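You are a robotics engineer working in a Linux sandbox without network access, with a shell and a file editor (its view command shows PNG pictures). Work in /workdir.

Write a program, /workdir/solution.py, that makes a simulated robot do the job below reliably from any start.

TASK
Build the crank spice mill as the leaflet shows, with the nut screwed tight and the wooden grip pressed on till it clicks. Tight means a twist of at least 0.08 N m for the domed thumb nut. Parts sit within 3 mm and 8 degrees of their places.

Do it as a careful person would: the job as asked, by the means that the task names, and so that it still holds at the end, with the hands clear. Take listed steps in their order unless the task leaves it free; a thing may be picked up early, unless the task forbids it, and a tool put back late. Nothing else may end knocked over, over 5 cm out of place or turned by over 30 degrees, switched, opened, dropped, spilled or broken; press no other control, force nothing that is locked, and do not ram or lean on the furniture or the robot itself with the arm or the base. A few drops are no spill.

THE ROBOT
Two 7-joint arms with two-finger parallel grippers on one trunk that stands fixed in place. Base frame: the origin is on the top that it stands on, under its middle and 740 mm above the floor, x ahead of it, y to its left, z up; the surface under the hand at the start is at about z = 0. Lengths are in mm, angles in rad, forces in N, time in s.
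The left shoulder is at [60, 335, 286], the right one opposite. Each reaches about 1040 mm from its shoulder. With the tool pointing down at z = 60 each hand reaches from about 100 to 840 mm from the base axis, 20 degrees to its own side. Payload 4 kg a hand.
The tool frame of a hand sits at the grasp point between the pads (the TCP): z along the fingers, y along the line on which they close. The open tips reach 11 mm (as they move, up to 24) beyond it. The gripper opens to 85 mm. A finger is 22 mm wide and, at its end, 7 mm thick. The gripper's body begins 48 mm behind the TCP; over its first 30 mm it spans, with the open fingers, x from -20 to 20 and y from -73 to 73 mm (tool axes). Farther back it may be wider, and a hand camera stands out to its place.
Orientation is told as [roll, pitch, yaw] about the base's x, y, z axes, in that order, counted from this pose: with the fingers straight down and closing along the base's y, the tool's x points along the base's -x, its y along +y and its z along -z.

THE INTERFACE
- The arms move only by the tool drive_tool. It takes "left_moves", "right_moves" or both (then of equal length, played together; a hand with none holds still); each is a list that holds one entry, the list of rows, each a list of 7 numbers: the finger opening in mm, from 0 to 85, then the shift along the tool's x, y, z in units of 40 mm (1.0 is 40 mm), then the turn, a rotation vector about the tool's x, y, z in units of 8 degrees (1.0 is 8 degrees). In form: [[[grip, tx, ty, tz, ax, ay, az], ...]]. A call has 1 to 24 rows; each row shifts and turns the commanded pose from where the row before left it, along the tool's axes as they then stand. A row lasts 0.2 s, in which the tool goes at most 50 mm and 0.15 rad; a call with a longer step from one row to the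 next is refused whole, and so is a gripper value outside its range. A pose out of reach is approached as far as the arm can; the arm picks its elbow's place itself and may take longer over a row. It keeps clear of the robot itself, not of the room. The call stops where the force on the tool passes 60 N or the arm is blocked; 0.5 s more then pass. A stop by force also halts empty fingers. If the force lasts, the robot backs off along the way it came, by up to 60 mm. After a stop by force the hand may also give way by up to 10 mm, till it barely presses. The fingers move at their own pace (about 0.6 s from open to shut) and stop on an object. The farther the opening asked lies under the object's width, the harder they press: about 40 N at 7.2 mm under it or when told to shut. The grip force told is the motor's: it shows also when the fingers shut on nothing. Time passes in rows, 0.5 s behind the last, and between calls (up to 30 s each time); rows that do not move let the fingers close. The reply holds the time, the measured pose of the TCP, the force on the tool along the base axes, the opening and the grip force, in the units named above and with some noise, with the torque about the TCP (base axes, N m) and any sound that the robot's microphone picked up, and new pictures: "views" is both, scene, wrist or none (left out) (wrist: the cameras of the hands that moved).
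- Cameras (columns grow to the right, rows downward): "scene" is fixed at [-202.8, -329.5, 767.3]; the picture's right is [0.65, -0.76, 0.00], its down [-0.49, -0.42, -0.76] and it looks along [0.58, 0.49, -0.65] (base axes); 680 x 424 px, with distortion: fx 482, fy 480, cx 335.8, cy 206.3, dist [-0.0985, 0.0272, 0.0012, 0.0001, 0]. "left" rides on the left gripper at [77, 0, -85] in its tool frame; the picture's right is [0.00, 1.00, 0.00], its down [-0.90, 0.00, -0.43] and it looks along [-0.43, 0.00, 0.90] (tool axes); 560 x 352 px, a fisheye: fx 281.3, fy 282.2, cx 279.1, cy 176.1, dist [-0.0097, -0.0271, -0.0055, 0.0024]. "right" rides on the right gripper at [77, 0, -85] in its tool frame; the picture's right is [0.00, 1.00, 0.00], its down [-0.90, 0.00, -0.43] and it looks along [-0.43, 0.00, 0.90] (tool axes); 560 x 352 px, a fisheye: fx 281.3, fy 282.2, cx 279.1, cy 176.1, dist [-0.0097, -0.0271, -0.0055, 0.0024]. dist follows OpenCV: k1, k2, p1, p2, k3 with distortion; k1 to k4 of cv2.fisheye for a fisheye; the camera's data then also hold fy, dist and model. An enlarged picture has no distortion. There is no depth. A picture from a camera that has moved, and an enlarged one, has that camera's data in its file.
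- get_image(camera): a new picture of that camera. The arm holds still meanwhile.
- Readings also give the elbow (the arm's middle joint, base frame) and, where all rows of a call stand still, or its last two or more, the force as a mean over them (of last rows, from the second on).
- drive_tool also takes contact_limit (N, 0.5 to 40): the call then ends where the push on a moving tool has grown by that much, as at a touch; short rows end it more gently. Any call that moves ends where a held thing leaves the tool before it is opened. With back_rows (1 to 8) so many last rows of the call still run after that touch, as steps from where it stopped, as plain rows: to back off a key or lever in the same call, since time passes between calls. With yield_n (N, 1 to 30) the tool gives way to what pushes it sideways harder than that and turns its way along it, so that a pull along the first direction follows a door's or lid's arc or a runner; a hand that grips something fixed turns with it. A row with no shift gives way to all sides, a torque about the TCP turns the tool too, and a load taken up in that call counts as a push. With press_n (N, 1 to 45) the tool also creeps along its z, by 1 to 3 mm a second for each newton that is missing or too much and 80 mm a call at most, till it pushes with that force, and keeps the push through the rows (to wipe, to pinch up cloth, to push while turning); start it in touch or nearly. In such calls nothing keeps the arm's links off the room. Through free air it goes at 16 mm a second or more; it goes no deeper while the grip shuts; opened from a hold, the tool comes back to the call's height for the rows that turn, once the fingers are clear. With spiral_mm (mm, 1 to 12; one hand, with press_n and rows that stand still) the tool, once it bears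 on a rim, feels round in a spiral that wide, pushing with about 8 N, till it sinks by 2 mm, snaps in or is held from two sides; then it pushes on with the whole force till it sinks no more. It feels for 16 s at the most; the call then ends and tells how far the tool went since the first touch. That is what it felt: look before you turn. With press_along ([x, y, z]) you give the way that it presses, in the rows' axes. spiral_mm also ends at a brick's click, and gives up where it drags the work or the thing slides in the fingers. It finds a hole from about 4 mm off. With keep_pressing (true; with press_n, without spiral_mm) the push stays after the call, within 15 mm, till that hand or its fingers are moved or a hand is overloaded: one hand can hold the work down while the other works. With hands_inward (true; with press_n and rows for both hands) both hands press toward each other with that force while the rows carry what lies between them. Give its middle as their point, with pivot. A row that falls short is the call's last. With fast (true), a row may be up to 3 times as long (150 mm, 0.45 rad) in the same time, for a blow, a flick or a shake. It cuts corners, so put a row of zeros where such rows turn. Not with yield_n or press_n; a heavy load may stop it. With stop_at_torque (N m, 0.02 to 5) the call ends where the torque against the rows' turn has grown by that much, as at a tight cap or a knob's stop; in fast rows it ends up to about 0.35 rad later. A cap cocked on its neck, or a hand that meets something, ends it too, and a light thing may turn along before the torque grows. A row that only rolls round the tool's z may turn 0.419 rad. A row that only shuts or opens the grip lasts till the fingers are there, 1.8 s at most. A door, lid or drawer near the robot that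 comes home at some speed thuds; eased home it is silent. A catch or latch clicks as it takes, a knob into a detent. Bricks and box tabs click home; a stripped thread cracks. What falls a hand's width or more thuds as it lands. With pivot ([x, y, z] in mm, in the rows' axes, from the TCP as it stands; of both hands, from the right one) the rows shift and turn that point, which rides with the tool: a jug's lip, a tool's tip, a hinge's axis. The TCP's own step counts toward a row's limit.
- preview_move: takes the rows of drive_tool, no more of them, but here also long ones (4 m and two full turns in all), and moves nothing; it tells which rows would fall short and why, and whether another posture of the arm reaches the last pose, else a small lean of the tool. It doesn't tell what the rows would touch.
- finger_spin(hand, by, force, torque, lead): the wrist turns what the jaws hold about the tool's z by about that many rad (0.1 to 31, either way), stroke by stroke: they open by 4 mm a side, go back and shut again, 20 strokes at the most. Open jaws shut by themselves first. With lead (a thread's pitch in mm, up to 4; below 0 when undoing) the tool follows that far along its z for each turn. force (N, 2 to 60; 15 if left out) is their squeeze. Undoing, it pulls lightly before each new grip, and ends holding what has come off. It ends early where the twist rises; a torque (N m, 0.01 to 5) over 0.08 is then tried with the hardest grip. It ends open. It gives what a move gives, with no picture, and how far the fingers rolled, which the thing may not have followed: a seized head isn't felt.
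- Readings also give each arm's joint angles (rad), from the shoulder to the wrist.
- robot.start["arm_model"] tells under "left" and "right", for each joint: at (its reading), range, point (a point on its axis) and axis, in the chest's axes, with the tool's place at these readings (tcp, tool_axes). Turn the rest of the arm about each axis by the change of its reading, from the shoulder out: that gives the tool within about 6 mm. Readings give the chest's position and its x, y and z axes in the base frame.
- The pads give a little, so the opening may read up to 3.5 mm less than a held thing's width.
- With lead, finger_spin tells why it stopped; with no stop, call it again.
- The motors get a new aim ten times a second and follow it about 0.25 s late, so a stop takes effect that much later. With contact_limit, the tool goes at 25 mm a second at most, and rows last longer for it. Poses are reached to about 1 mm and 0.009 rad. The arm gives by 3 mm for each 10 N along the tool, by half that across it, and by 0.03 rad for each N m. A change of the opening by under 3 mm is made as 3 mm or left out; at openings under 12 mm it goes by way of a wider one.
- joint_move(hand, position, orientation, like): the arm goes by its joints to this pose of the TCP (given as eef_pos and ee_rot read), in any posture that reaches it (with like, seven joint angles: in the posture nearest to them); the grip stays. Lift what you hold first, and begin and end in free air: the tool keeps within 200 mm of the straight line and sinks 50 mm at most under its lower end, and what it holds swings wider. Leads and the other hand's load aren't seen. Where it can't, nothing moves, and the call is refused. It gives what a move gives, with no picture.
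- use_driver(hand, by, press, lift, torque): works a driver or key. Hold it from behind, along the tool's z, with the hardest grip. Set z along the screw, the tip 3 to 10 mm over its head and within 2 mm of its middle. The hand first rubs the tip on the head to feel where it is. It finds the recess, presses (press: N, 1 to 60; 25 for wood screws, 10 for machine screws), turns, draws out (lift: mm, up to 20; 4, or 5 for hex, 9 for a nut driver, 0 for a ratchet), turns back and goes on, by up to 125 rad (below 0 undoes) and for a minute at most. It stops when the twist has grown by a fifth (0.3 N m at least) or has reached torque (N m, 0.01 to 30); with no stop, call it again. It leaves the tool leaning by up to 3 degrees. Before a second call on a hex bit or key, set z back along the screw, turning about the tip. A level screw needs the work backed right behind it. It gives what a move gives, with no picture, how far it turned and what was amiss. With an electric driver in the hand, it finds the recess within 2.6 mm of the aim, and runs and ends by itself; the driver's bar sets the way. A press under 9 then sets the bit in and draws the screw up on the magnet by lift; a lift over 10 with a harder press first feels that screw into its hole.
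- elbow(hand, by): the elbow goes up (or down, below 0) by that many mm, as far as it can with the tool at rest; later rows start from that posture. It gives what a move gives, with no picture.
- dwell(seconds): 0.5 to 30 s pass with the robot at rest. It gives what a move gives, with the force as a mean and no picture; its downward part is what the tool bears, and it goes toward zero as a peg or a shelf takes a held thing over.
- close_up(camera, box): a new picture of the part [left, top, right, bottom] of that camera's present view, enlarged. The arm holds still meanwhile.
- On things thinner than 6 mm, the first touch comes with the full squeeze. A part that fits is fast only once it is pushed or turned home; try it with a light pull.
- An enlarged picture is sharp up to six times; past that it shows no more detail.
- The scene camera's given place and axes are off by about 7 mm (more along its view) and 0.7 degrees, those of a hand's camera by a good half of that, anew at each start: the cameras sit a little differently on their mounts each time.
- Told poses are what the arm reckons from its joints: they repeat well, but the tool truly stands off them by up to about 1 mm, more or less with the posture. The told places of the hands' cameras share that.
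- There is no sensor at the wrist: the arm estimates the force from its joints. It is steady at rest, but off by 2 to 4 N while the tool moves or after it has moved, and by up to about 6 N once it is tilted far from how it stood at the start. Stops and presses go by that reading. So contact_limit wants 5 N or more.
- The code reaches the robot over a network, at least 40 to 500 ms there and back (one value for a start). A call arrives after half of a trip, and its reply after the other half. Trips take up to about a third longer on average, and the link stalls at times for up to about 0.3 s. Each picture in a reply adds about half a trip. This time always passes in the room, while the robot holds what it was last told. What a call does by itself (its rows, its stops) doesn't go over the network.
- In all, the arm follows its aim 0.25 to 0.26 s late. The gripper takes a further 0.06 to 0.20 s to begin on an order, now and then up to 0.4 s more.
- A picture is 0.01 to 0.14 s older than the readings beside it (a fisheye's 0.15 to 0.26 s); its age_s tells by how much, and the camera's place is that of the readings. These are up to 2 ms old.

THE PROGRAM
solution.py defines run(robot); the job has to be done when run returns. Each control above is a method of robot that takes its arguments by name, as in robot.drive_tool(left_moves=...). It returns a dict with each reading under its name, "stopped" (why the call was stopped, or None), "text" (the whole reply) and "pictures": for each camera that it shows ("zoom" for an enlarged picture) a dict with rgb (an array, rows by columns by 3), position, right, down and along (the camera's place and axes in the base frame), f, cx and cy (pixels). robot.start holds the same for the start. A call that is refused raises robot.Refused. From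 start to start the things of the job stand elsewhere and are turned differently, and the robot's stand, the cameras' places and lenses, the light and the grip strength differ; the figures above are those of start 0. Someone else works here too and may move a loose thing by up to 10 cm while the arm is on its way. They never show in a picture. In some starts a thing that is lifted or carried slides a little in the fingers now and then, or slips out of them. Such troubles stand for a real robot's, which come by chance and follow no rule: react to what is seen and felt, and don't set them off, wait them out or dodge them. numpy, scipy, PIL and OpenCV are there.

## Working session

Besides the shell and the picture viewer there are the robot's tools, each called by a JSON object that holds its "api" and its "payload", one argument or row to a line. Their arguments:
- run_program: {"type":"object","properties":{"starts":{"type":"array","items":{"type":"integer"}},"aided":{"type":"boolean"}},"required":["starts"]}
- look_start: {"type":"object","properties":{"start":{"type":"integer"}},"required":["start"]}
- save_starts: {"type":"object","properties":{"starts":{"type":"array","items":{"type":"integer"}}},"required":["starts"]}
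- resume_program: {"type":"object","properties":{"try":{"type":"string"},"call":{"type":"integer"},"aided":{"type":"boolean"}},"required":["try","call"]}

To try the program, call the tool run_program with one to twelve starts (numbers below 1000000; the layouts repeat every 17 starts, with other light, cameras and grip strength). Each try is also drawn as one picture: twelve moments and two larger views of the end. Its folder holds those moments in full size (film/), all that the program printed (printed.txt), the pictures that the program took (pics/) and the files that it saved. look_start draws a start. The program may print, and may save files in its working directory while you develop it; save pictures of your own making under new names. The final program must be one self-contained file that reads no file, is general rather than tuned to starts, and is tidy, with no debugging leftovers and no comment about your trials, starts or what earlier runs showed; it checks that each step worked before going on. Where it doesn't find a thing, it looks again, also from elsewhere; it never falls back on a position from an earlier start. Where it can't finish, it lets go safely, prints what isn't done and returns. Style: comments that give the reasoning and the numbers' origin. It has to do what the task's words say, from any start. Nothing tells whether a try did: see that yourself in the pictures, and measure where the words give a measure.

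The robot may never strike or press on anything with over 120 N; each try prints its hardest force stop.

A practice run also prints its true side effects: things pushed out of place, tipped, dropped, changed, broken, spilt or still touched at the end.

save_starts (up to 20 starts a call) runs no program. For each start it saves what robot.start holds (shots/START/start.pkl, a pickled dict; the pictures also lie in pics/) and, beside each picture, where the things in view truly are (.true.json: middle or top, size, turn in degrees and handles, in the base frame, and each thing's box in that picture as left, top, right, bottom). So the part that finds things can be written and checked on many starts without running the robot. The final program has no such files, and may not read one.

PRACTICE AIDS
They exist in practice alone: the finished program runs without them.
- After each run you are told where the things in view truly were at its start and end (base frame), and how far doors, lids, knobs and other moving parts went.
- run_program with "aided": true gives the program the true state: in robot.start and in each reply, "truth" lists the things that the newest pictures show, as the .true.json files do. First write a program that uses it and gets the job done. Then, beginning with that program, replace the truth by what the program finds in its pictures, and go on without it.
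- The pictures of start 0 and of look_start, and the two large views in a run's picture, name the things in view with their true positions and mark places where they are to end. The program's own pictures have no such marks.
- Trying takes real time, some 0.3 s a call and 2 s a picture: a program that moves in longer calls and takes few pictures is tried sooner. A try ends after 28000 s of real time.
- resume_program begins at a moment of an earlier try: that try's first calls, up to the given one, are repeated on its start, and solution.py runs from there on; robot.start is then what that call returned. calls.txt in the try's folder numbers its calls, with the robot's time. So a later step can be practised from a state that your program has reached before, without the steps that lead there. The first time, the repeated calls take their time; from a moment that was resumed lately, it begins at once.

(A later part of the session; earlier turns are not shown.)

```bash
cd /workdir; cat dev/p9c_handler.py
```

```text
# ======================================================================================
# Taking things up and setting them down
# ======================================================================================

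TOUCH = 6.0  # N; the force reading wanders by up to 4 N in a move
PAD = 11.0  # half a pad's width; things are held that far in from the fingertips as well
LEANS = (0, -0.25, 0.25, -0.45, 0.45, -0.65, 0.65)
# The yaws and leans at which a turned part that lies on its side is taken from above. With
# the first two it can be stood up, as the camera clears the bench both before and after.
FROM_ABOVE = ((0, -0.72), (np.pi, 0.85), (0, -1.2), (np.pi, 1.2), (0, -1.57), (np.pi, 1.57),
              (0, -1.9), (np.pi, 1.9))
RESTING = 1.5  # the cost of setting a thing down to take it anew, against strain and lean
# How wide a round thing is where it is pinched, and how far over its foot the fingertips
# end: that keeps them off what it will sit on.
PINCHES = {"ring burr": (52, 20.5), "cover": (24, 15.5), "collar": (18, 2.5),
           "setting ring": (35, 2), "nut": (23.3, 2), "grip": (27.8, 10)}
# How far a held thing may have slid along, and turned about, these axes: the level one in the
# pads' plane, the line on which they close, and the one along which its weight pulls.
SLIP = (1.0, 0.4, 3.0, 0.015, 0.1, 0.015)
RUN_UP = Box((-60, 60), (-195, 0), (6, 60))  # the room that the drawer needs before the body

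Grasp = collections.namedtuple("Grasp", "cost tool width")


def pinch(point, yaw, lean, width, cost=0.0):
    """A grasp with the pads' middle over a point and their lowest corner at its height."""
    axes = downward(yaw, lean)
    pad = np.add(point, PAD * (np.cos(lean) + abs(np.sin(lean))) * UP)
    return Grasp(cost + abs(lean), pose(axes, pad - (tip_reach(width) - PAD) * axes[:, 2]), width)


def grasps(name, toppled=False):
    """The ways to take a thing; the tool's poses are in the thing's frame."""
    if name == "hopper":  # wider than the jaws: pinch its rim, along the slope of its wall
        return [Grasp(0.0, pose(turn(np.cross(UP, outward) * 0.33) @ downward(yaw),
                                45 * outward + 47.2 * UP), 6.7)
                for yaw in circle(16)
                for outward in (level(yaw + np.pi / 2), level(yaw - np.pi / 2))]
    if name == "body":  # between the hole in its top and one of its sides
        return [Grasp(0.0, pose(downward(side + yaw), 35.6 * level(side) + 89 * UP), 34.5)
                for side in circle(4) for yaw in (-np.pi / 2, np.pi / 2)]
    if name == "drawer":  # just behind its front, as it goes in, or else where it balances
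        return [pinch([0, y, 8], yaw, lean, 78, 0.1 * (y < 42))
                for lean in LEANS for y in (14, 28, 42) for yaw in (-np.pi / 2, np.pi / 2)]
    if name == "spindle" and toppled:  # by its shaft, where that is well off the bench
        return [pinch([0, 0, 62], yaw, lean, 8.0) for yaw, lean in FROM_ABOVE]
    if name == "spindle":  # by its square
        return [pinch([0, 0, 127], yaw, lean, 5.9) for yaw in circle(4) for lean in LEANS[:5]]
    if name == "crank":  # best by its eye, with its whole length in the camera's view
        found = [pinch([x, 0, height], yaw, lean, 11.6 if x else 17.8,
                       x / 100 + 0.15 * (bool(x) == bool(yaw)) + 0.2 * height)
                 for x in (0, 28, 44, 58) for yaw in (0, np.pi) for lean in LEANS
                 for height in (1.0, 2.5)]
        # Where it lies along a rim or rolled against one, it can be fetched out by its pin.
        return found + [pinch([PIN[0], 0, height], yaw, lean, 6.0, 0.6 + height / 20)
                        for yaw in (-np.pi / 2, np.pi / 2) for height in (7.5, 13)
                        for lean in ((-0.8, 0.8) if toppled else LEANS)]
    width, height = PINCHES[name]
    return [pinch(height * UP, yaw, lean, width, RESTING * (abs(lean) > LYING))
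            for yaw, lean in (FROM_ABOVE if toppled else itertools.product(circle(24), LEANS))]


def retreat(tool, opening, points):
    """The step back along the fingers that puts their tips 12 mm over these points, or so far
    short of them."""
    beyond = points - carry(tool, tip_reach(opening) * UP)
    over = (12 + beyond[:, 2].max()) / max(-tool[2, 2], 0.01)
    return pose(None, -min(over, 12 - np.min(beyond @ tool[:3, 2])) * UP)


def tightness(room):
    """The cost of working with so many mm to spare."""
    return np.inf if room < 1.0 else max(0.0, 8 - room) / 7


class Load:
    """A thing in a gripper. `hold` is its pose in the tool's frame."""

    def __init__(self, arm, name, home, view):
        self.arm, self.name, self.shape = arm, name, SHAPES[name]
        self.home, self.width = home, arm.width
        self.hold = self.taken = inverse(arm.pose) @ home
        # One picture tells distance poorly, but with much the same error each time. So later
        # fits are compared with this one, made while the thing still stands at a known height.
        self.seen = self.fitted(view)

    @property
    def frame(self):
        return self.arm.pose @ self.hold

    def lost(self):
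        return self.arm.width < self.width - 2.5

    def bounds(self):
        return Placed(self.shape.box, self.hold[:3, 3], self.hold[:3, :3])

    def fitted(self, view, drop=0.0, swing=0.0):
        """The fit, in the tool's frame, of the thing after a slide by about `drop` mm or a swing
        by about that angle. The hopper swings about its rim, the rest in the pads' plane."""
        closing = view.tool[:3, 1]
        across = unit(np.cross(closing, UP))
        axes = np.stack([across, closing, np.cross(across, closing)], axis=1)
        on_rim = self.name == "hopper"
        pads = carry(view.tool, (tip_reach(self.width) - PAD) * UP)
        start = (pose(turn(swing * (across if on_rim else closing)), pads - drop * axes[:, 2])
                 @ shifted(view.tool @ self.taken, -pads))
        found = fit(self.shape, start, [view], range(6), 1.5, axes=axes,
                    sway=np.multiply(SLIP, [1, 3, 1, 3, 1, 1] if on_rim else 1))
        found.frame = inverse(view.tool) @ found.frame
        return found

    def check(self):
        """Look whether the thing has slid in the fingers, and follow it if it has."""
        view = self.arm.zoom(self.shape.surround(self.frame))
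        found = self.fitted(view)
        # Edges that lie close together can pass for each other, so a slide has to fit better,
        # and a swing better still.
        swings = itertools.product((0, 3), (-0.2, -0.13, -0.07, 0.07, 0.13, 0.2))
        for margin, moves in ((0.08, [(drop, 0) for drop in range(-6, 22, 3)]), (0.13, swings)):
            other = max((self.fitted(view, *move) for move in moves), key=share_of)
            found = other if other.share > found.share + margin else found
        if found.share < 0.5 * self.seen.share:
            raise Trouble(f"the {self.name} doesn't show in the fingers as it did")
        before, after = (carry(each.frame, self.shape.cloud) for each in (self.seen, found))
        across = np.cross(after - before, unit(before - self.arm.mount[:3, 3]))
        slid = np.linalg.norm(across, axis=1).mean() > 0.5
        self.hold = found.frame @ inverse(self.seen.frame) @ self.taken if slid else self.taken


class Handler(Finder):
    """Picks things up so that they can be used, if need be by way of a rest on the bench."""

    def __init__(self, robot):
        super().__init__(robot)
        self.site = None  # the body's pose for the building
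        self.tried = []  # the grasps of the present step, as (arm, the tool's pose)

    def seating(self, arm, name, hold, width):
        """The cost of putting a thing that is held so in its place, and its poses on the way."""
        raise NotImplementedError

    def loose(self):
        """The things that may be moved out of the way; the spindle needs its socket."""
        return [name for name in self.places
                if name not in ("spindle", "body", *FURNITURE, *self.built)]

    def reaching(self, arm, tool):
        """The cost of taking something with the tool there: near, upright grasps are best, and
        one that has just been tried gives way to others."""
        if arm.strain(tool) > STRAIN_LIMIT:
            return np.inf
        gaps = [gap(tool, earlier) for other, earlier in self.tried if other is arm]
        return (arm.effort(tool) + 2 * max(0, angle_between(tool[:3, 2], -UP) - 0.7)
                + sum(0.6 if angle < 0.4 else 0.2 for distance, angle in gaps if distance < 50))

    def plan(self, name, for_use, without=()):
        """The best (arm, grasp, opening) for a thing, or None."""
        frame, best = self.places[name], (np.inf, None)
        toppled = tilt(frame) > LYING
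        obstacles = {arm: self.obstacles(arm, (name, *without)) for arm in self.rig.arms}
        options = [(grasp.cost + self.reaching(arm, frame @ grasp.tool), arm, grasp)
                   for arm in self.rig.arms for grasp in grasps(name, toppled)]
        for cost, arm, grasp in sorted(options, key=cost_of):
            if cost >= best[0]:
                break
            tool = frame @ grasp.tool
            lack = max(0, 0.6 - self.headroom(gripper(grasp.width), tool))
            if lack > 9 * toppled:  # a toppled thing may be taken nearer to the pads' edges
                continue
            tool = shifted(tool, lack * UP)
            grasp = grasp._replace(tool=inverse(frame) @ tool)
            squeeze, opening = min(
                (extra + tightness(self.clearance(gripper(opening) + gripper(grasp.width)[4:],
                                                  tool, obstacles[arm])), opening)
                for spare, extra in ((15, 0), (7, 0.2))
                for opening in [min(WIDE_OPEN, grasp.width + spare)])
            before = tool @ retreat(tool, opening, carry(frame, SHAPES[name].cloud))
            cost += (squeeze + 0.5 * max(0, arm.strain(shifted(tool, 80 * UP)) - 0.5)
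                     + tightness(self.clearance(gripper(WIDE_OPEN), before, obstacles[arm])))
            if for_use and cost < best[0]:
                cost += min(RESTING * (1 + len(self.tried)),
                            self.seating(arm, name, inverse(grasp.tool), grasp.width)[0])
            if cost < best[0]:
                best = cost, (arm, grasp, opening)
        return best[1]

    def blocker(self, name, plan):
        """The loose thing that lies on this one or leaves no room for the fingers, if any."""
        shape, frame = SHAPES[name], self.places[name]
        loose = [other for other in self.loose() if other != name]
        for other in loose if name in PINCHES else ():
            points = carry(self.places[other], SHAPES[other].cloud) - carry(frame, shape.middle)
            if np.any(np.linalg.norm(points[points[:, 2] > 0, :2], axis=1) < shape.high[0] - 1):
                return other
        if plan is None:
            for other in sorted(loose, key=lambda other: gap(frame, self.places[other])[0])[:2]:
                if self.plan(name, False, [other]):
                    return other
            raise Trouble(f"no hand can get at the {name}")
        return None

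    def pick(self, name, for_use=True):
        """Take a thing up, and return the arm that holds it."""
        if name not in self.places:
            self.seek(name)
        plan = self.plan(name, for_use)
        if plan:  # measure it with the camera of the hand that takes it, and from the same side
            self.locate(name, plan[0], heading(-(self.places[name] @ plan[1].tool)[:3, 0]))
        else:
            self.locate(name)
        plan = self.plan(name, for_use)
        blocker = self.blocker(name, plan)
        if blocker and for_use:
            self.set_down(self.pick(blocker, False))
            return self.pick(name)
        if plan is None:
            raise Trouble(f"no hand can get at the {name}")
        arm, grasp, opening = plan
        self.tried.append((arm, self.places[name] @ grasp.tool))
        self.grasp(name, arm, grasp, opening)
        arm.go(shifted(arm.aim, 25 * UP), step=8)
        return arm

    def grasp(self, name, arm, grasp, opening):
        shape = SHAPES[name]

        def glance(frame, doubt, free=SLIDE):
            view = arm.zoom(shape.surround(frame))
            found = fit(shape, frame, [view], free, doubt, self.bench.neighbours(name, frame),
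                        sway=(3, 3, 1.5, 0.1, 0.1, 0.1))
            if found.share < 0.7 * SIGHTED:
                raise Trouble(f"the {name} is not where it was measured")
            return found.frame, view

        tool = self.places[name] @ grasp.tool
        back = retreat(tool, opening, carry(self.places[name], shape.cloud))
        self.travel(arm, tool @ back, opening)
        self.places[name], _ = glance(self.places[name], 2.0)
        tool = self.places[name] @ grasp.tool
        arm.go(tool @ back, rest=1)
        arm.settle(tool @ back, within=0.6)
        if arm.drive(arm.aim @ inverse(back), step=4, contact_limit=TOUCH + 2, rest=1):
            arm.go(arm.aim @ back, step=10)
            raise Trouble(f"the fingers met something on their way down to the {name}")
        arm.settle(tool, within=0.4)
        arm.jaws(grasp.width - 8 if name == "drawer" else 0)
        try:
            if not -3.5 < arm.width - grasp.width < 2.5:
                raise Trouble(f"the jaws shut to {arm.width:.1f} mm on the {name}")
            free = {"crank": range(6), "spindle": SLIDE + TILT, "drawer": SLIDE + SWIVEL,
                    "body": SLIDE + SWIVEL}.get(name, SLIDE)
            free = range(6) if tilt(self.places[name]) > ASKEW else free
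            frame, view = glance(arm.pose @ inverse(grasp.tool), 1.5, free)
        except Trouble:
            arm.jaws(opening)
            arm.go(arm.aim @ back, step=10)
            raise
        arm.load = Load(arm, name, frame, view)
        del self.places[name]

    def lower(self, arm, by, step=2.5):
        """Go straight down till a touch. True if there was one."""
        stopped = arm.drive(shifted(arm.aim, -by * UP), step=step, contact_limit=TOUCH, rest=2)
        self.still_held(arm)
        return bool(stopped)

    def still_held(self, arm):
        if arm.load and arm.load.lost():
            raise Trouble(f"the {arm.load.name} has slipped out of the fingers")

    def release(self, arm):
        """Let go, and draw the fingers back along themselves till they are clear of the thing."""
        load, frame = arm.load, arm.load.frame
        arm.jaws(load.width + 11)
        self.places[load.name], arm.load = frame, None
        arm.go(arm.aim @ retreat(arm.aim, arm.opening, carry(frame, load.shape.cloud)),
               step=10, rest=2)

    def resting_place(self, arm, takers):
        """A free place from which one of these arms easily takes the held thing again. What
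        can't be stood up as it is held is laid down with room for a grasp that allows it."""
        load, best = arm.load, (np.inf, None)
        stances = [] if load.name == "spindle" else [pose()]  # it stands only in its socket
        if tilt(load.home) > ASKEW:
            stances += [shifted(stance, -3 * UP) for stance in toppled_stances(load.name)[:1]]
        if not stances:
            return load.home
        body, obstacles = self.places["body"], self.obstacles(arm)
        if load.name != "drawer" and "drawer" not in self.built:
            obstacles = np.vstack([obstacles, carry(self.site, RUN_UP.surface(15.0))])
        blocks, outline = gripper(min(WIDE_OPEN, load.width + 11)), [load.shape.box]

        def standing_up(frame):
            tools = [frame @ grasp.tool for grasp in grasps(load.name, True)[:2]]
            return 2 * RESTING + min(
                min(self.reaching(taker, tool) for taker in takers)
                + tightness(self.clearance(gripper(60), tool, obstacles) - 10) for tool in tools)

        ahead = body[:3, 3] - [170, 0, 0]
        spots = [np.array([x, body[1, 3] + aside, 0]) for x in range(150, 451, 30)
                 for aside in range(-330, 331, 30)]
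        costs = [np.linalg.norm(spot - ahead) / 600 + min(
            taker.effort(pose(downward(taker.easy_yaw(spot)), spot + 25 * UP))
            for taker in takers) for spot in spots]
        options = sorted(zip(costs, spots), key=cost_of)
        for stance, (cost, spot) in itertools.product(stances, options):
            lying, centring = tilt(stance) > LYING, carry(stance, load.shape.middle) * [-1, -1, 0]
            for yaw in circle(12) if cost + 0.3 + 2 * RESTING * lying < best[0] else ():
                frame = (pose(about_z(yaw), spot + self.bench.floor(spot) * UP)
                         @ shifted(stance, centring))
                tool = frame @ inverse(load.hold)
                total = cost + self.reaching(arm, tool)
                if total < best[0] and self.headroom(blocks, tool) > -1:
                    total += tightness(min(self.clearance(outline, frame, obstacles) - 20,
                                           self.clearance(blocks, tool, obstacles)))
                    total += standing_up(frame) if lying and total < best[0] else 0
                    best = min(best, (total, frame), key=cost_of)
        if best[1] is None:
            raise Trouble(f"there is no room to set the {load.name} down")
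        return best[1]

    def set_down(self, arm, takers=()):
        frame = self.resting_place(arm, takers or self.rig.arms)
        hover = shifted(frame, 20 * UP)
        self.travel(arm, hover @ inverse(arm.load.hold))
        arm.load.check()
        arm.go(hover @ inverse(arm.load.hold), rest=1)
        self.lower(arm, 21)
        self.release(arm)

    def fetch(self, name):
        """Get a thing into a hand that can put it in its place. Returns that arm."""
        for _ in range(4):
            arm = next((arm for arm in self.rig.arms if arm.load), None) or self.pick(name)
            load = arm.load
            # What lay askew is measured better once it has been stood up, if it can stand.
            steady = tilt(load.home) < ASKEW or name in ("spindle", "crank")
            if (load.name == name and steady
                    and self.seating(arm, name, load.hold, load.width)[0] < np.inf):
                return arm
            self.set_down(arm, [taker for taker in self.rig.arms if load.name == name and any(
                self.seating(taker, name, inverse(grasp.tool), grasp.width)[0] < 1
                for grasp in grasps(name)[:28])])
        raise Trouble(f"the {name} can't be taken in a way that suits its place")
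```

```bash
cd /workdir; cat dev/p9b_finder.py dev/p8_bench.py
```

```text
# ======================================================================================
# Finding things
# ======================================================================================

# Looks at the body from which a hand camera's mount is worked out, as (roll, height, slant):
# rolling the hand shows a sideways offset, and two heights part it from a tilt.
MOUNT_LOOKS = ((0, 288, 0.3), (1.5, 288, 0.1), (1.5, 170, 0.35), (0, 170, 0.15),
               (-1.5, 170, 0.35), (-1.5, 288, 0.55))
# Spots that together show the bench, as x and the distance to either side of the body.
SURVEY_SPOTS = ((440, 230), (200, 120), (200, 330), (380, 400))
OUTER_SPOTS = ((60, 180), (40, 450), (520, 330), (200, 0))
SURVEY_HEIGHT = 335.0
LEDGES = (86.0, 140.0)  # the body's top and the cover, on which a falling thing may stay
# Large and plain things are sought first, so that the small ones aren't found on them.
SEARCH_ORDER = (*FURNITURE, "drawer", "hopper", "cover", "spindle", "ring burr", "crank",
                "setting ring", "nut", "grip", "collar")
# The share of its edges from which a thing is worth a closer look, counts as seen where it
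# is expected, and counts as found: close up, things give 0.43 and more, look-alikes 0.31.
GLIMPSED, SIGHTED, CERTAIN = 0.25, 0.3, 0.37
LINTEL = line_edge((-38, -50, 47.4), (38, -50, 47.4), 3.0)  # the top of the drawer's mouth


def fit_tip(frame, view, others=()):
    """The pose of an upright spindle by its tip, with the turn of its square."""
    found = max((fit(TIP, frame @ pose(about_z(yaw)), [view], SLIDE + SWIVEL, 2.0, others)
                 for yaw in (0, -np.pi / 6, np.pi / 6)), key=share_of)
    if found.share < SIGHTED:
        raise Trouble("the spindle's tip doesn't show where it should")
    return found


class Finder(Mover):
    """Finds the things and measures where they stand."""

    def survey(self):
        """Find the body, calibrate both hand cameras on it, and chart the bench."""
        for arm in self.rig.arms:
            arm.mount = NOMINAL_MOUNT
        self.places["body"] = self.first_sight()
        middle = self.places["body"][:3, 3]
        if not self.parks:
            # Till it is found, the leaflet is taken to stand as close behind the body as it can.
            self.places["leaflet"] = pose(about_z(-np.pi / 2), middle + [90, 0, 0])
            self.middle = middle[1]
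            self.leave_start()
        close, wide = [], []
        for arm in self.rig.arms:
            for roll, height, slant in MOUNT_LOOKS:
                close.append(self.look(arm, middle + 43 * UP, 95, height,
                                       arm.easy_yaw(middle) + roll, slant))
                wide += [arm.snap()] * (height > 250)
            wide += [self.overlook(arm, spot) for spot in self.spots(arm, SURVEY_SPOTS)]
        for doubt in (9.0, 2.0):
            found = fit(SHAPES["body"], self.places["body"], close, SLIDE + SWIVEL, doubt,
                        calibrate=self.rig.arms)
            self.places["body"] = found.frame
        if np.sort(found.shares)[2] < SIGHTED:
            raise Trouble("the pictures of the body don't agree")
        chart = Chart(wide, (-50, self.middle - 440), (720, self.middle + 480))
        shares = {}
        for name in SEARCH_ORDER:
            for sighting in self.bench.sightings(name, chart)[:1]:
                if sighting.share > GLIMPSED:
                    self.places[name], shares[name] = sighting.frame, sighting.share
        # No hand goes down to the bench before it is known where everything lies.
        for name in SEARCH_ORDER:
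            if name != "leaflet" and shares.get(name, 0) < (GLIMPSED if name in TRAYS else CERTAIN):
                self.locate(name)

    def first_sight(self):
        """The body's rough place: where two pictures from uncalibrated cameras agree on it."""
        def pictures():
            yield View(self.rig.robot.get_image(camera="scene")["pictures"]["scene"])
            for roll, arm in itertools.product((0.0, 0.8, -0.8), self.rig.arms):
                if self.parks:
                    yield self.overlook(arm, self.places["body"][:3, 3], roll)
                    continue
                if roll:  # a step toward the robot shows more of the bench, and uncovers it
                    arm.go(shifted(arm.aim, [-50, 0, 0]), rest=2)
                yield arm.snap()

        seen = []
        for view in pictures():
            chart = Chart([view], (100, -450), (620, 550))  # all that both arms reach well
            for sighting in self.bench.sightings("body", chart)[:1]:
                if sighting.share > SIGHTED:
                    if any(gap(sighting.frame, other)[0] < 40 for other in seen):
                        return sighting.frame
                    seen.append(sighting.frame)
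        raise Trouble("the mill's body is not to be seen")

    def leave_start(self):
        """Swing both arms out to either side of the work, as far as the wall allows."""
        for arm in self.rig.arms:
            self.draw_in(arm)
        for arm in self.rig.arms:
            aside = max(np.copysign(230, arm.shoulder[1]), self.middle - 480 - arm.shoulder[1])
            self.parks[arm] = arm.hanging(np.arcsin(min(aside, 230) / 330), 330, PARK_HEIGHT)
        for arm in self.rig.arms:
            arm.swing(self.parks[arm])

    def spots(self, arm, pattern):
        side = np.sign(arm.shoulder[1])
        return [np.array([x, self.middle + side * aside, 0]) for x, aside in pattern]

    def overlook(self, arm, spot, roll=0.0):
        """A wide picture of the bench round a spot."""
        self.face(arm, spot, 160, SURVEY_HEIGHT, arm.easy_yaw(spot) + roll, 0.2)
        return arm.snap()

    def inspect(self, name, frame, arm=None, yaw=None):
        """Measure a thing in close pictures, steep and slanting. True if it is there."""
        shape = SHAPES[name]
        middle = carry(frame, shape.middle)
        # A mill that has been shifted must not meet the fingertips: stay over its spindle.
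        higher = 60 * (name == "body" and "spindle" in self.built)
        patch = middle, shape.reach + 12, 140 + shape.reach + higher
        arm = arm or self.viewer(*patch, None, 0.3)
        yaw = arm.easy_yaw(middle) if yaw is None else yaw
        looks = [(0, 0.15), (0, 0.5)]
        if name == "crank" or name in self.bench.upset:  # a free pose needs a third side
            looks.append((1.4, 0.45))
        views = [self.look(arm, *patch, yaw + roll, slant) for roll, slant in looks]
        if name in self.bench.upset and name != "crank":
            found = self.bench.measure_fallen(name, frame, views)
        else:
            found = self.bench.measure(name, readings(name, frame), views, 3.0)
        # Where most of a shape is hidden, the few edges that are left can fit anything.
        if (found.share < CERTAIN or min(found.shares) < 0.7 * SIGHTED
                or found.count < 40 * len(views) or not colours_fit(name, found.frame, views)):
            return False
        if name == "spindle" and tilt(found.frame) < ASKEW:
            view = self.look(arm, carry(found.frame, 132 * UP), 22, 135, yaw, 0.5)
            found = fit_tip(found.frame, view)
        self.note(name, found.frame)
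        return True

    def note(self, name, frame):
        """Record a thing's pose; what has been built onto the body goes along with it."""
        if name == "body":  # its sides look alike, so take the turn nearest to the last one
            old = self.places["body"]
            change = heading(frame[:3, 0]) - heading(old[:3, 0])
            frame = frame @ pose(about_z(wrap(change, np.pi / 2) - change))
            for part in self.built:
                self.places[part] = frame @ inverse(old) @ self.places[part]
        self.places[name] = frame

    def seek(self, name, near=None):
        """Look for a thing round a place, then over the whole bench and also lying over."""
        if name != "body":
            self.places.pop(name, None)
        spots = [spot for pattern in (SURVEY_SPOTS, OUTER_SPOTS) for arm in self.rig.arms
                 for spot in self.spots(arm, pattern)] + [self.places["body"][:3, 3]]
        if near is not None:
            spots.sort(key=lambda spot: np.hypot(*(spot - near)[:2]))
            spots.insert(0, near * [1, 1, 0])
        for spot in spots:
            try:
                if self.seek_round(name, spot):
                    return
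            except Trouble as trouble:
                print(f"looking for the {name}: {trouble}")
                self.recover()
            if name not in ("body", *FURNITURE):
                self.bench.upset.add(name)
        raise Trouble(f"the {name} is not to be found")

    def seek_round(self, name, spot):
        arm = self.viewer(spot, 160, SURVEY_HEIGHT, None, 0.2)
        views = [self.overlook(arm, spot, roll) for roll in (-0.8, 0.8)]
        left_out = (name, *TRAYS, *self.built * (name == "body"))
        known = [carry(frame, SHAPES[other].cloud) for other, frame in self.places.items()
                 if other not in left_out] + self.pillars()
        charts = [Chart(views, spot[:2] - 230, spot[:2] + 230, 0.0, known)]
        mill = self.places["body"][:2, 3]
        if name in self.bench.upset and np.hypot(*(spot[:2] - mill)) < 150:
            charts += [Chart(views, mill - 80, mill + 80, floor, known)
                       for floor in LEDGES[:1 + ("cover" in self.built)]]
        sightings = [each for chart in charts for each in self.bench.sightings(name, chart)[:2]]
        return any(sighting.share > GLIMPSED and self.inspect(name, sighting.frame)
                   for sighting in sorted(sightings, key=share_of, reverse=True))

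    def locate(self, name, arm=None, yaw=None):
        """Bring a thing's place up to date; it may have been moved."""
        if name not in self.places:
            self.seek(name)
        elif not self.inspect(name, self.places[name], arm, yaw):
            print(f"the {name} is not where it was")
            self.seek(name, self.places[name][:3, 3])

    def shows_mouth(self, frame):
        """Whether the side of the body that is -y in this frame has the drawer's mouth."""
        middle = carry(frame, [0, -50, 30])
        view = self.look(None, middle, 60, 190, heading(frame[:3, 1]), 0.7)
        edges = Edges(view, carry(frame, LINTEL[:, :3]), LINTEL[:, 3:] @ frame[:3, :3].T, 4.0)
        # The mouth's top edge is borne out along 0.9 of its length; the wood's figure on a
        # plain side is less straight, and gives 0.4 at the most.
        return max(np.mean(edges.match(np.full(len(LINTEL), offset), 0.4)[1])
                   for offset in np.arange(-2, 2.1, 0.25)) > 0.62

# ======================================================================================
# What is known of the bench
# ======================================================================================

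ASKEW = 0.1  # the tilt from which a thing no longer counts as standing
LYING = 0.9  # and that from which it lies on its side


def lowest(shape, frame):
    return carry(frame, shape.cloud)[:, 2].min()


def best_views(views, point, count=4):
    """The views that look down on a point most steeply."""
    def merit(view):
        pixel = view.project(point)
        clear = sample(clear_pixels(view), pixel[None, None])[0, 0] * view.shows(pixel)
        return clear * unit(view.camera[:3, 3] - point)[2]
    return [view for view in sorted(views, key=merit, reverse=True)[:count] if merit(view) > 0.3]


def colours_fit(name, frame, views):
    """Whether most of what the views show at that place has the thing's colour."""
    if name not in HUES:
        return True
    points = carry(frame, SHAPES[name].top)
    if tilt(frame) > LYING:
        points = carry(frame, SHAPES[name].cloud)
        points = points[points[:, 2] >= np.percentile(points[:, 2], 75)]
    _, green, blue = np.vstack([sample(tones(view), view.project(points)[None])[0]
                                for view in views]).T
    (least, most), (darkest, lightest) = HUES[name], SHADES.get(name, (0, 6))
    return np.mean((least < green - blue) & (green - blue < most)
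                   & (darkest < green) & (green < lightest)) > 0.55


def stances(name):
    """The ways in which a thing may lie on the bench."""
    if name == "crank":  # flat, across something, or with either end up on a rim
        return [pose(turn([0, pitch, 0]), height * UP)
                for height, pitch in ((2, 0), (13, 0), (2, -0.3), (18, 0.25))]
    if name in FURNITURE:  # half a turn on from here, these face the robot
        return [pose(about_z(np.pi))]
    return [pose(None, 0 * UP if name == "body" else 3 * UP)]


def toppled_stances(name):
    """The ways in which a thing may lie after a fall, beside those."""
    turns = [(0, TOPPLED[name], 0)] if name in TOPPLED else []
    turns += [(-1.7, 0, 0), (1.7, 0, 0)] * (name == "crank")
    frames = [pose(turn(vector)) for vector in turns]
    return [shifted(frame, (3 - lowest(SHAPES[name], frame)) * UP) for frame in frames]


def readings(name, frame):
    """The poses that a rough sighting of a thing could also stand for."""
    def about(point, *turns):
        return [frame @ pose(rotation, point) @ pose(None, np.negative(point))
                for rotation in turns]

    if name == "crank":  # it may lie on a rim, on a rest or on another part
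        return about([38, 0, 3], *(about_z(end) @ turn([0, pitch, 0]) @ turn([roll, 0, 0])
                                   for end in (0, np.pi) for roll, pitch in
                                   ((0, 0), (0, 0.3), (0, -0.3), (0.7, 0), (-0.7, 0))))
    if name == "leaflet":  # its long level edges tell little of where it ends
        return [frame @ pose(None, [aside, 0, 0]) for aside in range(-210, 211, 15)]
    if name == "drawer":
        return [frame, *about([0, 36, 0], about_z(np.pi)), *about([0, 42, 0], about_z(np.pi))]
    return [frame]


class Bench:
    """Where the things stand, as last seen."""

    def __init__(self):
        self.places = {}
        self.built = []  # the parts that are on the mill
        self.upset = set()  # the things that may have fallen or been knocked over

    def floor(self, point):
        """The height of what a thing would stand on there."""
        for name in self.places.keys() & TRAYS:
            if np.all(np.abs(carry(inverse(self.places[name]), point)[:2]) < SHAPES[name].high[:2]):
                return TRAY_FLOOR
        return 0.0

    def neighbours(self, name, frame):
        """The things that may hide some of this one, as (shape, frame): the higher they stand
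        over it, the farther off they may be."""
        found = []
        for other in self.places.keys() - {name, *FURNITURE}:
            place = self.places[other]
            if name == "body" and other in self.built:  # these are wherever the body is
                place = shifted(place, (frame - self.places[name])[:3, 3])
            apart = carry(place, SHAPES[other].middle) - carry(frame, SHAPES[name].middle)
            if np.hypot(*apart[:2]) - 0.7 * apart[2] < SHAPES[name].reach + SHAPES[other].reach:
                found.append((SHAPES[other], place))
        return found

    def landing(self, name, frame):
        """The pose in which a thing that falls straight down from this one first strikes."""
        while True:
            points = carry(frame, SHAPES[name].cloud)
            if points[:, 2].min() < self.floor(points.mean(axis=0)) + 1 or any(
                    shape.holds(carry(inverse(place), points), 1.2).any()
                    for shape, place in self.neighbours(name, frame)):
                return frame
            frame = shifted(frame, -UP)

    def tumbles(self, name, frame):
        """The poses in which a thing that has fallen may have come to rest about there:
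        upright, leaning on a rim or on another part, or on its side."""
        shape = SHAPES[name]
        over = carry(frame, shape.middle) + 12 * UP
        leans = [(0, 1), (0.22, 6), (TOPPLED.get(name, 0.5), 12)]
        turns = [turn(lean * level(bearing)) @ upright(frame, 0)[:3, :3]
                 for lean, count in leans for bearing in circle(count)]
        starts = [pose(axes, over - axes @ shape.middle) for axes in turns]
        return [self.landing(name, shifted(start, max(0, -lowest(shape, start)) * UP))
                for start in starts]

    def ruled_out(self, name, frame):
        """Whether a thing with this pose would lie within another or off the bench, or be one
        of the drawings on the leaflet. That stands right behind the body and faces the robot."""
        if name == "leaflet":
            behind, aside, _ = frame[:3, 3] - self.places["body"][:3, 3]
            return behind < 80 or abs(aside) > 70 or frame[0, 1] < np.cos(0.2)
        if name in TRAYS:
            rim = carry(frame, SHAPES[name].cloud[::20])
            return np.mean([self.floor(point) > 0 for point in rim]) > 0.1
        points = carry(frame, SHAPES[name].top)
        if "leaflet" in self.places:
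            aside, behind, _ = carry(inverse(self.places["leaflet"]), points.mean(axis=0))
            if abs(aside) > 540 or behind > (15 if abs(aside) < SHAPES["leaflet"].high[0] else 80):
                return True
        return any(np.mean(shape.holds(carry(inverse(place), points))) > 0.15
                   for shape, place in self.neighbours(name, frame))

    def measure(self, name, frames, views, doubt):
        """The best fit of a thing that lies on the bench, from any of these poses."""
        shape, others = SHAPES[name], self.neighbours(name, frames[0])
        free, fits = SLIDE + SWIVEL * (name in PERIODS or name in self.upset), []
        for start in frames:
            if name == "crank":
                free = range(6)
            elif name not in FURNITURE and tilt(start) < ASKEW and start[2, 3] < 10:
                # It stands on the floor; the spindle's socket holds it 1 mm over that.
                start = upright(start, self.floor(carry(start, shape.middle)) + (name == "spindle"))
            fits.append(fit(shape, start, views, free, doubt, others))
        return max(fits, key=share_of)

    def measure_fallen(self, name, frame, views):
        """The same for a thing that may lie in any way. The first round finds its middle, and
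        the second its attitude."""
        for doubt in (4.0, 2.0):
            found = self.measure(name, [frame, *self.tumbles(name, frame)], views, doubt)
            frame = found.frame
        freer = fit(SHAPES[name], frame, views, range(6), 2.0, self.neighbours(name, frame))
        if freer.share > found.share + 0.06:  # with more freedoms any shape fits a little better
            found = freer
        if name not in PERIODS:  # a turned part is told with its y level
            axes = about_z(heading(found.frame[:3, 2])) @ turn([0, tilt(found.frame), 0])
            found.frame = pose(axes, found.frame[:3, 3])
        return found

    def sightings(self, name, chart):
        """Fits of a thing to the four likeliest places on a chart, the best first."""
        shape, found = SHAPES[name], []
        guesses = list(chart.guesses(shape, stances(name), PERIODS.get(name, 0)))
        if name in self.upset and toppled_stances(name):
            guesses += chart.guesses(shape, toppled_stances(name), 2 * np.pi)
        for score, frame in sorted(guesses, key=lambda guess: -guess[0]):
            views = best_views(chart.views, carry(frame, shape.middle))
            starts = [start for start in readings(name, frame) if not self.ruled_out(name, start)]
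            if views and starts and colours_fit(name, frame, views):
                sighting = self.measure(name, starts, views, 4.0)
                if not self.ruled_out(name, sighting.frame):
                    found.append((score + sighting.share, sighting))
            if len(found) == 4:
                break
        return [sighting for _, sighting in sorted(found, key=lambda entry: -entry[0])]
```

```bash
cd /workdir; cat dev/dbg.py; cat dev/lg.sh; sed -n 285,302p dev/p9d_builder.py
```

```text
# ---- development hooks (not part of the final file)
import pickle, traceback, time as _time, base64
np.set_printoptions(suppress=True, precision=2, linewidth=200)
RESUME = None
#RESUME#
_S = dict(calls=0, views=[], fits={}, tag='', b=None, t0=_time.time())
_NAMES = {id(s): n for n, s in SHAPES.items()} | {id(TIP): 'TIP', id(CRANK_END): 'CRANK_END'}
def desc(F): return f"{np.round(F[:3,3],1)}{np.round(np.degrees(Rotation.from_matrix(F[:3,:3]).as_euler('xyz')),1)}"
_print = print; _LOG = open('log.txt', 'w')
def log(*a): _print(f"[{_S['calls']} v{len(_S['views'])} {_S['b'].rig.reading['time']:.0f}s]", *a, file=_LOG, flush=True)
def print(*a):
    log(*a)
    if a[0].startswith(('trouble', 'looking for')): _rec(_S['b'])
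    if not a[0].startswith('done'): _print(a[0][:110])
def hook(cls, name, after=None, before=None):
    old = getattr(cls, name)
    def new(self, *a, **k):
        tag = _S['tag']; _S['tag'] = name
        if before: before(self, *a, **k)
        try: r = old(self, *a, **k)
        finally: _S['tag'] = tag
        if after: after(r, self, *a, **k)
        return r
    setattr(cls, name, new)
_call = Rig.call
def call(self, control, **k):
    r = _call(self, control, **k)
    if 'heard' in r['text']: log('HEARD', [l for l in r['text'].splitlines() if 'heard' in l])
    if r['stopped'] and 'changed by as much' not in r['stopped']: log('STOP', control, r['stopped'][:200])
    if control == 'finger_spin': a = getattr(self, k['hand']); log('spin', r['fingers rolled'], r.get('strokes'), desc(a.pose), a.width, J(a))
    return r
Rig.call = call
_vinit = View.__init__
def vinit(self, picture, arm=None):
    _vinit(self, picture, arm); self.call = _S['calls']; self.tag = _S['tag']
View.__init__ = vinit
def _keep(v):
    v.no = len(_S['views'])
    _S['views'].append(dict(tag=v.tag, call=v.call, png=cv2.imencode('.png', v.rgb, [cv2.IMWRITE_PNG_COMPRESSION, 1])[1].tobytes(), focal=v.focal, centre=v.centre, lens=v.lens, dist=v.dist, told=v.told,
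                            side=v.arm.side if v.arm else None, tool=v.tool, opening=v.opening, mount=v.arm.mount.copy() if v.arm else None, places=dict(_S['b'].places)))
    return v
for _n in ('snap', 'zoom'):
    def _mk(old): return lambda self, *a: (lambda v: v if hasattr(v, 'no') else _keep(v))(old(self, *a))
    setattr(Arm, _n, _mk(getattr(Arm, _n)))
_fit = fit
def fit(shape, frame, views, free, doubt=2.0, others=(), *a, **k):
    f = _fit(shape, frame, views, free, doubt, others, *a, **k); _S['last'] = f
    for v in views:
        if hasattr(v, 'no') and v.lens is None and f.share >= _S['fits'].get(v.no, dict(share=-1))['share']:
            _S['fits'][v.no] = dict(share=f.share, shares=f.shares, name=_NAMES.get(id(shape)), start=frame, frame=f.frame, others=[(_NAMES.get(id(s)), p) for s, p in others])
    return f
def best(): f = _S['fits'].get(len(_S['views']) - 1); return f"{np.round(f['shares'],2)} {desc(f['frame'])}" if f else ''
_LONG = {'body': 'mill body', 'drawer': 'grounds drawer', 'spindle': 'burr spindle', 'hopper': 'brass hopper', 'cover': 'hopper cover', 'collar': 'spacer collar', 'crank': 'crank arm', 'nut': 'domed thumb nut', 'grip': 'crank grip'}
def T(name, F=None):
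    t = _S.get('truth', {}).get(_LONG.get(name, name))
    if not t: return ''
    F = _S['b'].places.get(name) if F is None else F
    return f" TRUE d{np.round(np.array(t['centre']) - carry(F, SHAPES[name].middle), 1)} yaw {t['yaw']:.0f} tilt {t['tilt']}" if F is not None else f" TRUE {t['centre']}"
def J(a): return np.round(a.read('joint angles') * a.mirror, 1)
hook(Finder, 'survey', lambda r, s: [log('  ', n, desc(F)) for n, F in s.places.items()] + [log('mount', a.side, desc(inverse(NOMINAL_MOUNT) @ a.mount)) for a in s.rig.arms])
hook(Finder, 'inspect', lambda r, s, name, frame, *a: log('inspect', _S['views'][-1]['side'], name, r, best(), T(name, _S['fits'].get(len(_S['views']) - 1, dict(frame=frame))['frame'])))
hook(Finder, 'overlook'); hook(Finder, 'seek', before=lambda s, n, near=None: log('seek', n))
hook(Finder, 'shows_mouth', lambda r, s, f: log('mouth', r, desc(f)))
hook(Builder, 'choose_site', lambda r, s: log('site', desc(r[0]), r[1]))
hook(Handler, 'grasp', lambda r, s, name, arm, g, o: log('held', name, 'w', arm.width, best(), 'J', J(arm), T(name, arm.load.frame)), lambda s, name, arm, g, o: log('grasp', name, arm.side, 'cost', round(g.cost, 2), desc(s.places[name] @ g.tool), 'open', o, 'strain', round(arm.strain(s.places[name] @ g.tool), 2)))
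def _pre(s): _S['hold'] = s.hold
hook(Load, 'check', lambda r, s: log('check', s.name, np.round(_S['fits'][len(_S['views']) - 1]['share'], 2), 'SLID ' + desc(inverse(s.taken) @ s.hold) if s.hold is not s.taken else '', T(s.name, s.frame)), _pre)
hook(Handler, 'lower', lambda r, s, arm, *a, **k: log('lower', r, desc(arm.load.frame), 'F', arm.read('force')))
hook(Handler, 'release', before=lambda s, arm: log('release', arm.load.name, desc(arm.load.frame), 'J', J(arm)))
hook(Builder, 'sight_entry', lambda r, s, *a: log('entry', best(), T('crank' if a[0].load.name == 'grip' else 'spindle' if 'spindle' in s.built and a[0].load.name != 'hopper' else 'body')))
hook(Builder, 'sight_body'); hook(Builder, 'sight_crank', lambda r, s, *a, **k: log('crank', best(), T('crank'), T('nut'), T('grip')))
hook(Builder, 'sight_drawer', lambda r, s: log('drawer', r, best(), T('drawer')))
hook(Arm, 'jaws', lambda r, s, o: o == 0 and _S['tag'] == 'press_grip_on' and log('pliers', s.width, s.read('force'), desc(s.pose)))
hook(Builder, 'press_grip_on')
def _rec(s):
    log('   at', ' < '.join(f'{f.name}' for f in traceback.extract_tb(__import__('sys').exc_info()[2])[::-1] if f.name != 'new'), [(a.side, desc(a.pose), a.width) for a in s.rig.arms])
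    for a in s.rig.arms:
        if a.load: log('   load', a.load.name, desc(a.load.frame), T(a.load.name, a.load.frame))
hook(Arm, 'swing', lambda r, s, g: log('swung', s.side, J(s)))
def _arr(s, goal, stopped):
    d, a = gap(s.pose, goal)
    if stopped or d > 13 or a > .06: log('SHORT', s.side, J(s), 'model', np.round(s.posture(s.pose)[0], 1), 'goal', desc(goal), np.round(s.posture(goal)[0], 1), ' | '.join(l for l in s.rig.reading['text'].splitlines() if not l.startswith(('left_', 'right_', 'chest')))[:500])
hook(Arm, 'arrived', before=_arr)
def _snap(s, step):
    k = _S['step'] = _S.get('step', -1) + 1
    log('STEP', k, f"real {_time.time() - _S['t0']:.0f}s")
    if not any(a.load for a in s.rig.arms):
        pickle.dump(dict(step=k, call=_S['calls'], places=s.places, built=s.built, site=getattr(s, 'site', None), middle=s.middle, arms={a.side: dict(mount=a.mount, aim=a.aim, opening=a.opening, park=s.parks.get(a)) for a in s.rig.arms}), open(f'state{k}.pkl', 'wb'))
hook(Builder, 'attempt', before=_snap)
SHIFTS = {}
#SHIFTS#
def _shift(s, step):
    k = _S.get('step', -1) + 1
    if k in SHIFTS and not _S.get('skip'):
        d = SHIFTS[k]; a = _S['rng'].uniform(0, 6.28)
        s.note('body', pose(about_z(d / 300 * _S['rng'].choice([-1, 1])) @ s.body[:3, :3], s.body[:3, 3] + d * level(a))); log('SHIFTED', d, desc(s.body))
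hook(Builder, 'attempt', before=_shift)
def _miss(s, arm):
    if SHIFTS.pop('miss', 0):
        s.rig.call('finger_spin', hand=arm.side, by=7., force=15, torque=.15, lead=.8); arm.aim, arm.opening = arm.pose, arm.width
        arm.go(shifted(arm.aim, 30 * UP), rest=1); log('MISS')
hook(Builder, 'tighten', before=_miss)
DROPS = 0
#DROPS#
_go = Arm.go
def go(self, *goals, **k):
    load = self.load
    if load and load.name in _S['drops'] and any(f.name in ('put_on', 'enter_drawer') for f in traceback.extract_stack()[-5:]) and traceback.extract_stack()[-2].name == 'cross':
        rows = self.rows_to(list(goals), 35., .13); rng = _S['rng']
        if len(rows) > 4:
            _S['drops'].remove(load.name); n = int(rng.integers(2, min(len(rows), 24) + 1)); rows = rows[:n]
            for row, _ in rows[-2:]: row[0] = min(85., load.width + 14)
            self.rig.call('drive_tool', **{self.side + '_moves': [[r for r, _ in rows]]}); self.aim = rows[-1][1]; self.jaws(0)
            log('DROPPED', load.name, desc(load.frame), T(load.name, load.frame))
            raise Trouble('dropped on purpose')
    return _go(self, *goals, **k)
Arm.go = go
_round = Finder.seek_round
def seek_round(self, name, spot):
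    _S['rounds'] = _S.get('rounds', 0) + 1
    if DROPS and _S['rounds'] > 5: raise KeyboardInterrupt
    log('round', name, spot, T(name)); r = _round(self, name, spot)
    if r: _S['rounds'] = 0
    return r
Finder.seek_round = seek_round
_init = Builder.__init__
def init(self, robot):
    if RESUME:
        robot.start['arm_model'] = {s: dict(point=[[60, 335 * k, 0]], axis=[[0, 0, -k]]) for s, k in (('left', 1), ('right', -1))}
        robot.start['pictures'] = {s: robot.get_image(camera=s)['pictures'][s] for s in ('left', 'right')}
    _init(self, robot); _S['b'] = self
    _S['rng'] = np.random.default_rng(int(robot.start['pictures']['left']['rgb'].sum()))
    _S['drops'] = list(DROPS) if isinstance(DROPS, list) else list(_S['rng'].permutation(['drawer', *SEATS])[:DROPS])
    if DROPS: log('drops', _S['drops'])
    if RESUME:
        st = pickle.loads(base64.b64decode(RESUME)); _S['calls'] = st['call'] + 2; _S['skip'] = st['step']
        self.places.update(st['places']); self.built.extend(st['built']); self.site = st['site']; self.middle = st['middle']
        for a in self.rig.arms:
            d = st['arms'][a.side]; a.mount, a.aim, a.opening = d['mount'], d['aim'], d['opening']; self.parks[a] = d['park']
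        old = self.attempt
        def attempt(step):
            if _S['skip'] > 0: _S['skip'] -= 1; _S['step'] = _S.get('step', -1) + 1; return True
            return old(step)
        self.attempt = attempt
Builder.__init__ = init
class Proxy:
    def __init__(s, r): s.r = r; s.start = r.start; s.Refused = r.Refused
    def __getattr__(s, n):
        def f(**k):
            _S['calls'] += 1; r = getattr(s.r, n)(**k)
            if r.get('truth'): _S['truth'] = {t['name']: t for t in (r['truth']['things'] if isinstance(r['truth'], dict) else r['truth'])}
            return r
        return f
_run = run
def run(robot):
    try: _run(Proxy(robot))
    except KeyboardInterrupt: _print('gave up seeking')
    except Exception: traceback.print_exc(file=__import__('sys').stdout)
    finally: pickle.dump(_S['views'], open('D.pkl', 'wb')); pickle.dump(_S['fits'], open('F.pkl', 'wb'))
# sh dev/lg.sh run [grep pattern] : the log of a run
d=$(ls -d /workdir/runs/${1}* | tail -1); echo $d; grep -E "${2:-.}" $d/log.txt | grep -v "done: " | sed -E 's/  +/ /g; s/\[ /[/g' | cut -c1-${3:-210}
        if arm.drive(there, step=4, contact_limit=TOUCH + 2, rest=1):
            raise Trouble("the fingers met something on their way down to the drawer's knob")
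        arm.settle(there, within=0.5)
        arm.jaws(KNOB_WIDTH - 8)
        try:
            if not -3.5 < arm.width - KNOB_WIDTH < 2.5:
                raise Trouble(f"the jaws shut to {arm.width:.1f} mm on the drawer's knob")
            arm.drive(lifted, lifted, end, step=3, contact_limit=TOUCH + 6, rest=2)
        finally:
            arm.jaws(32)

    # ---------------------------------------------------------------- the stack

    def screens(self, arm, *without):
        """What may hide some of the mill from a hand's camera, as (shape, frame)."""
        parts = [(SHAPES[name], self.places[name]) for name in self.built if name not in without]
        return parts + [(arm.load.shape, arm.load.frame)] if arm.load else parts
```

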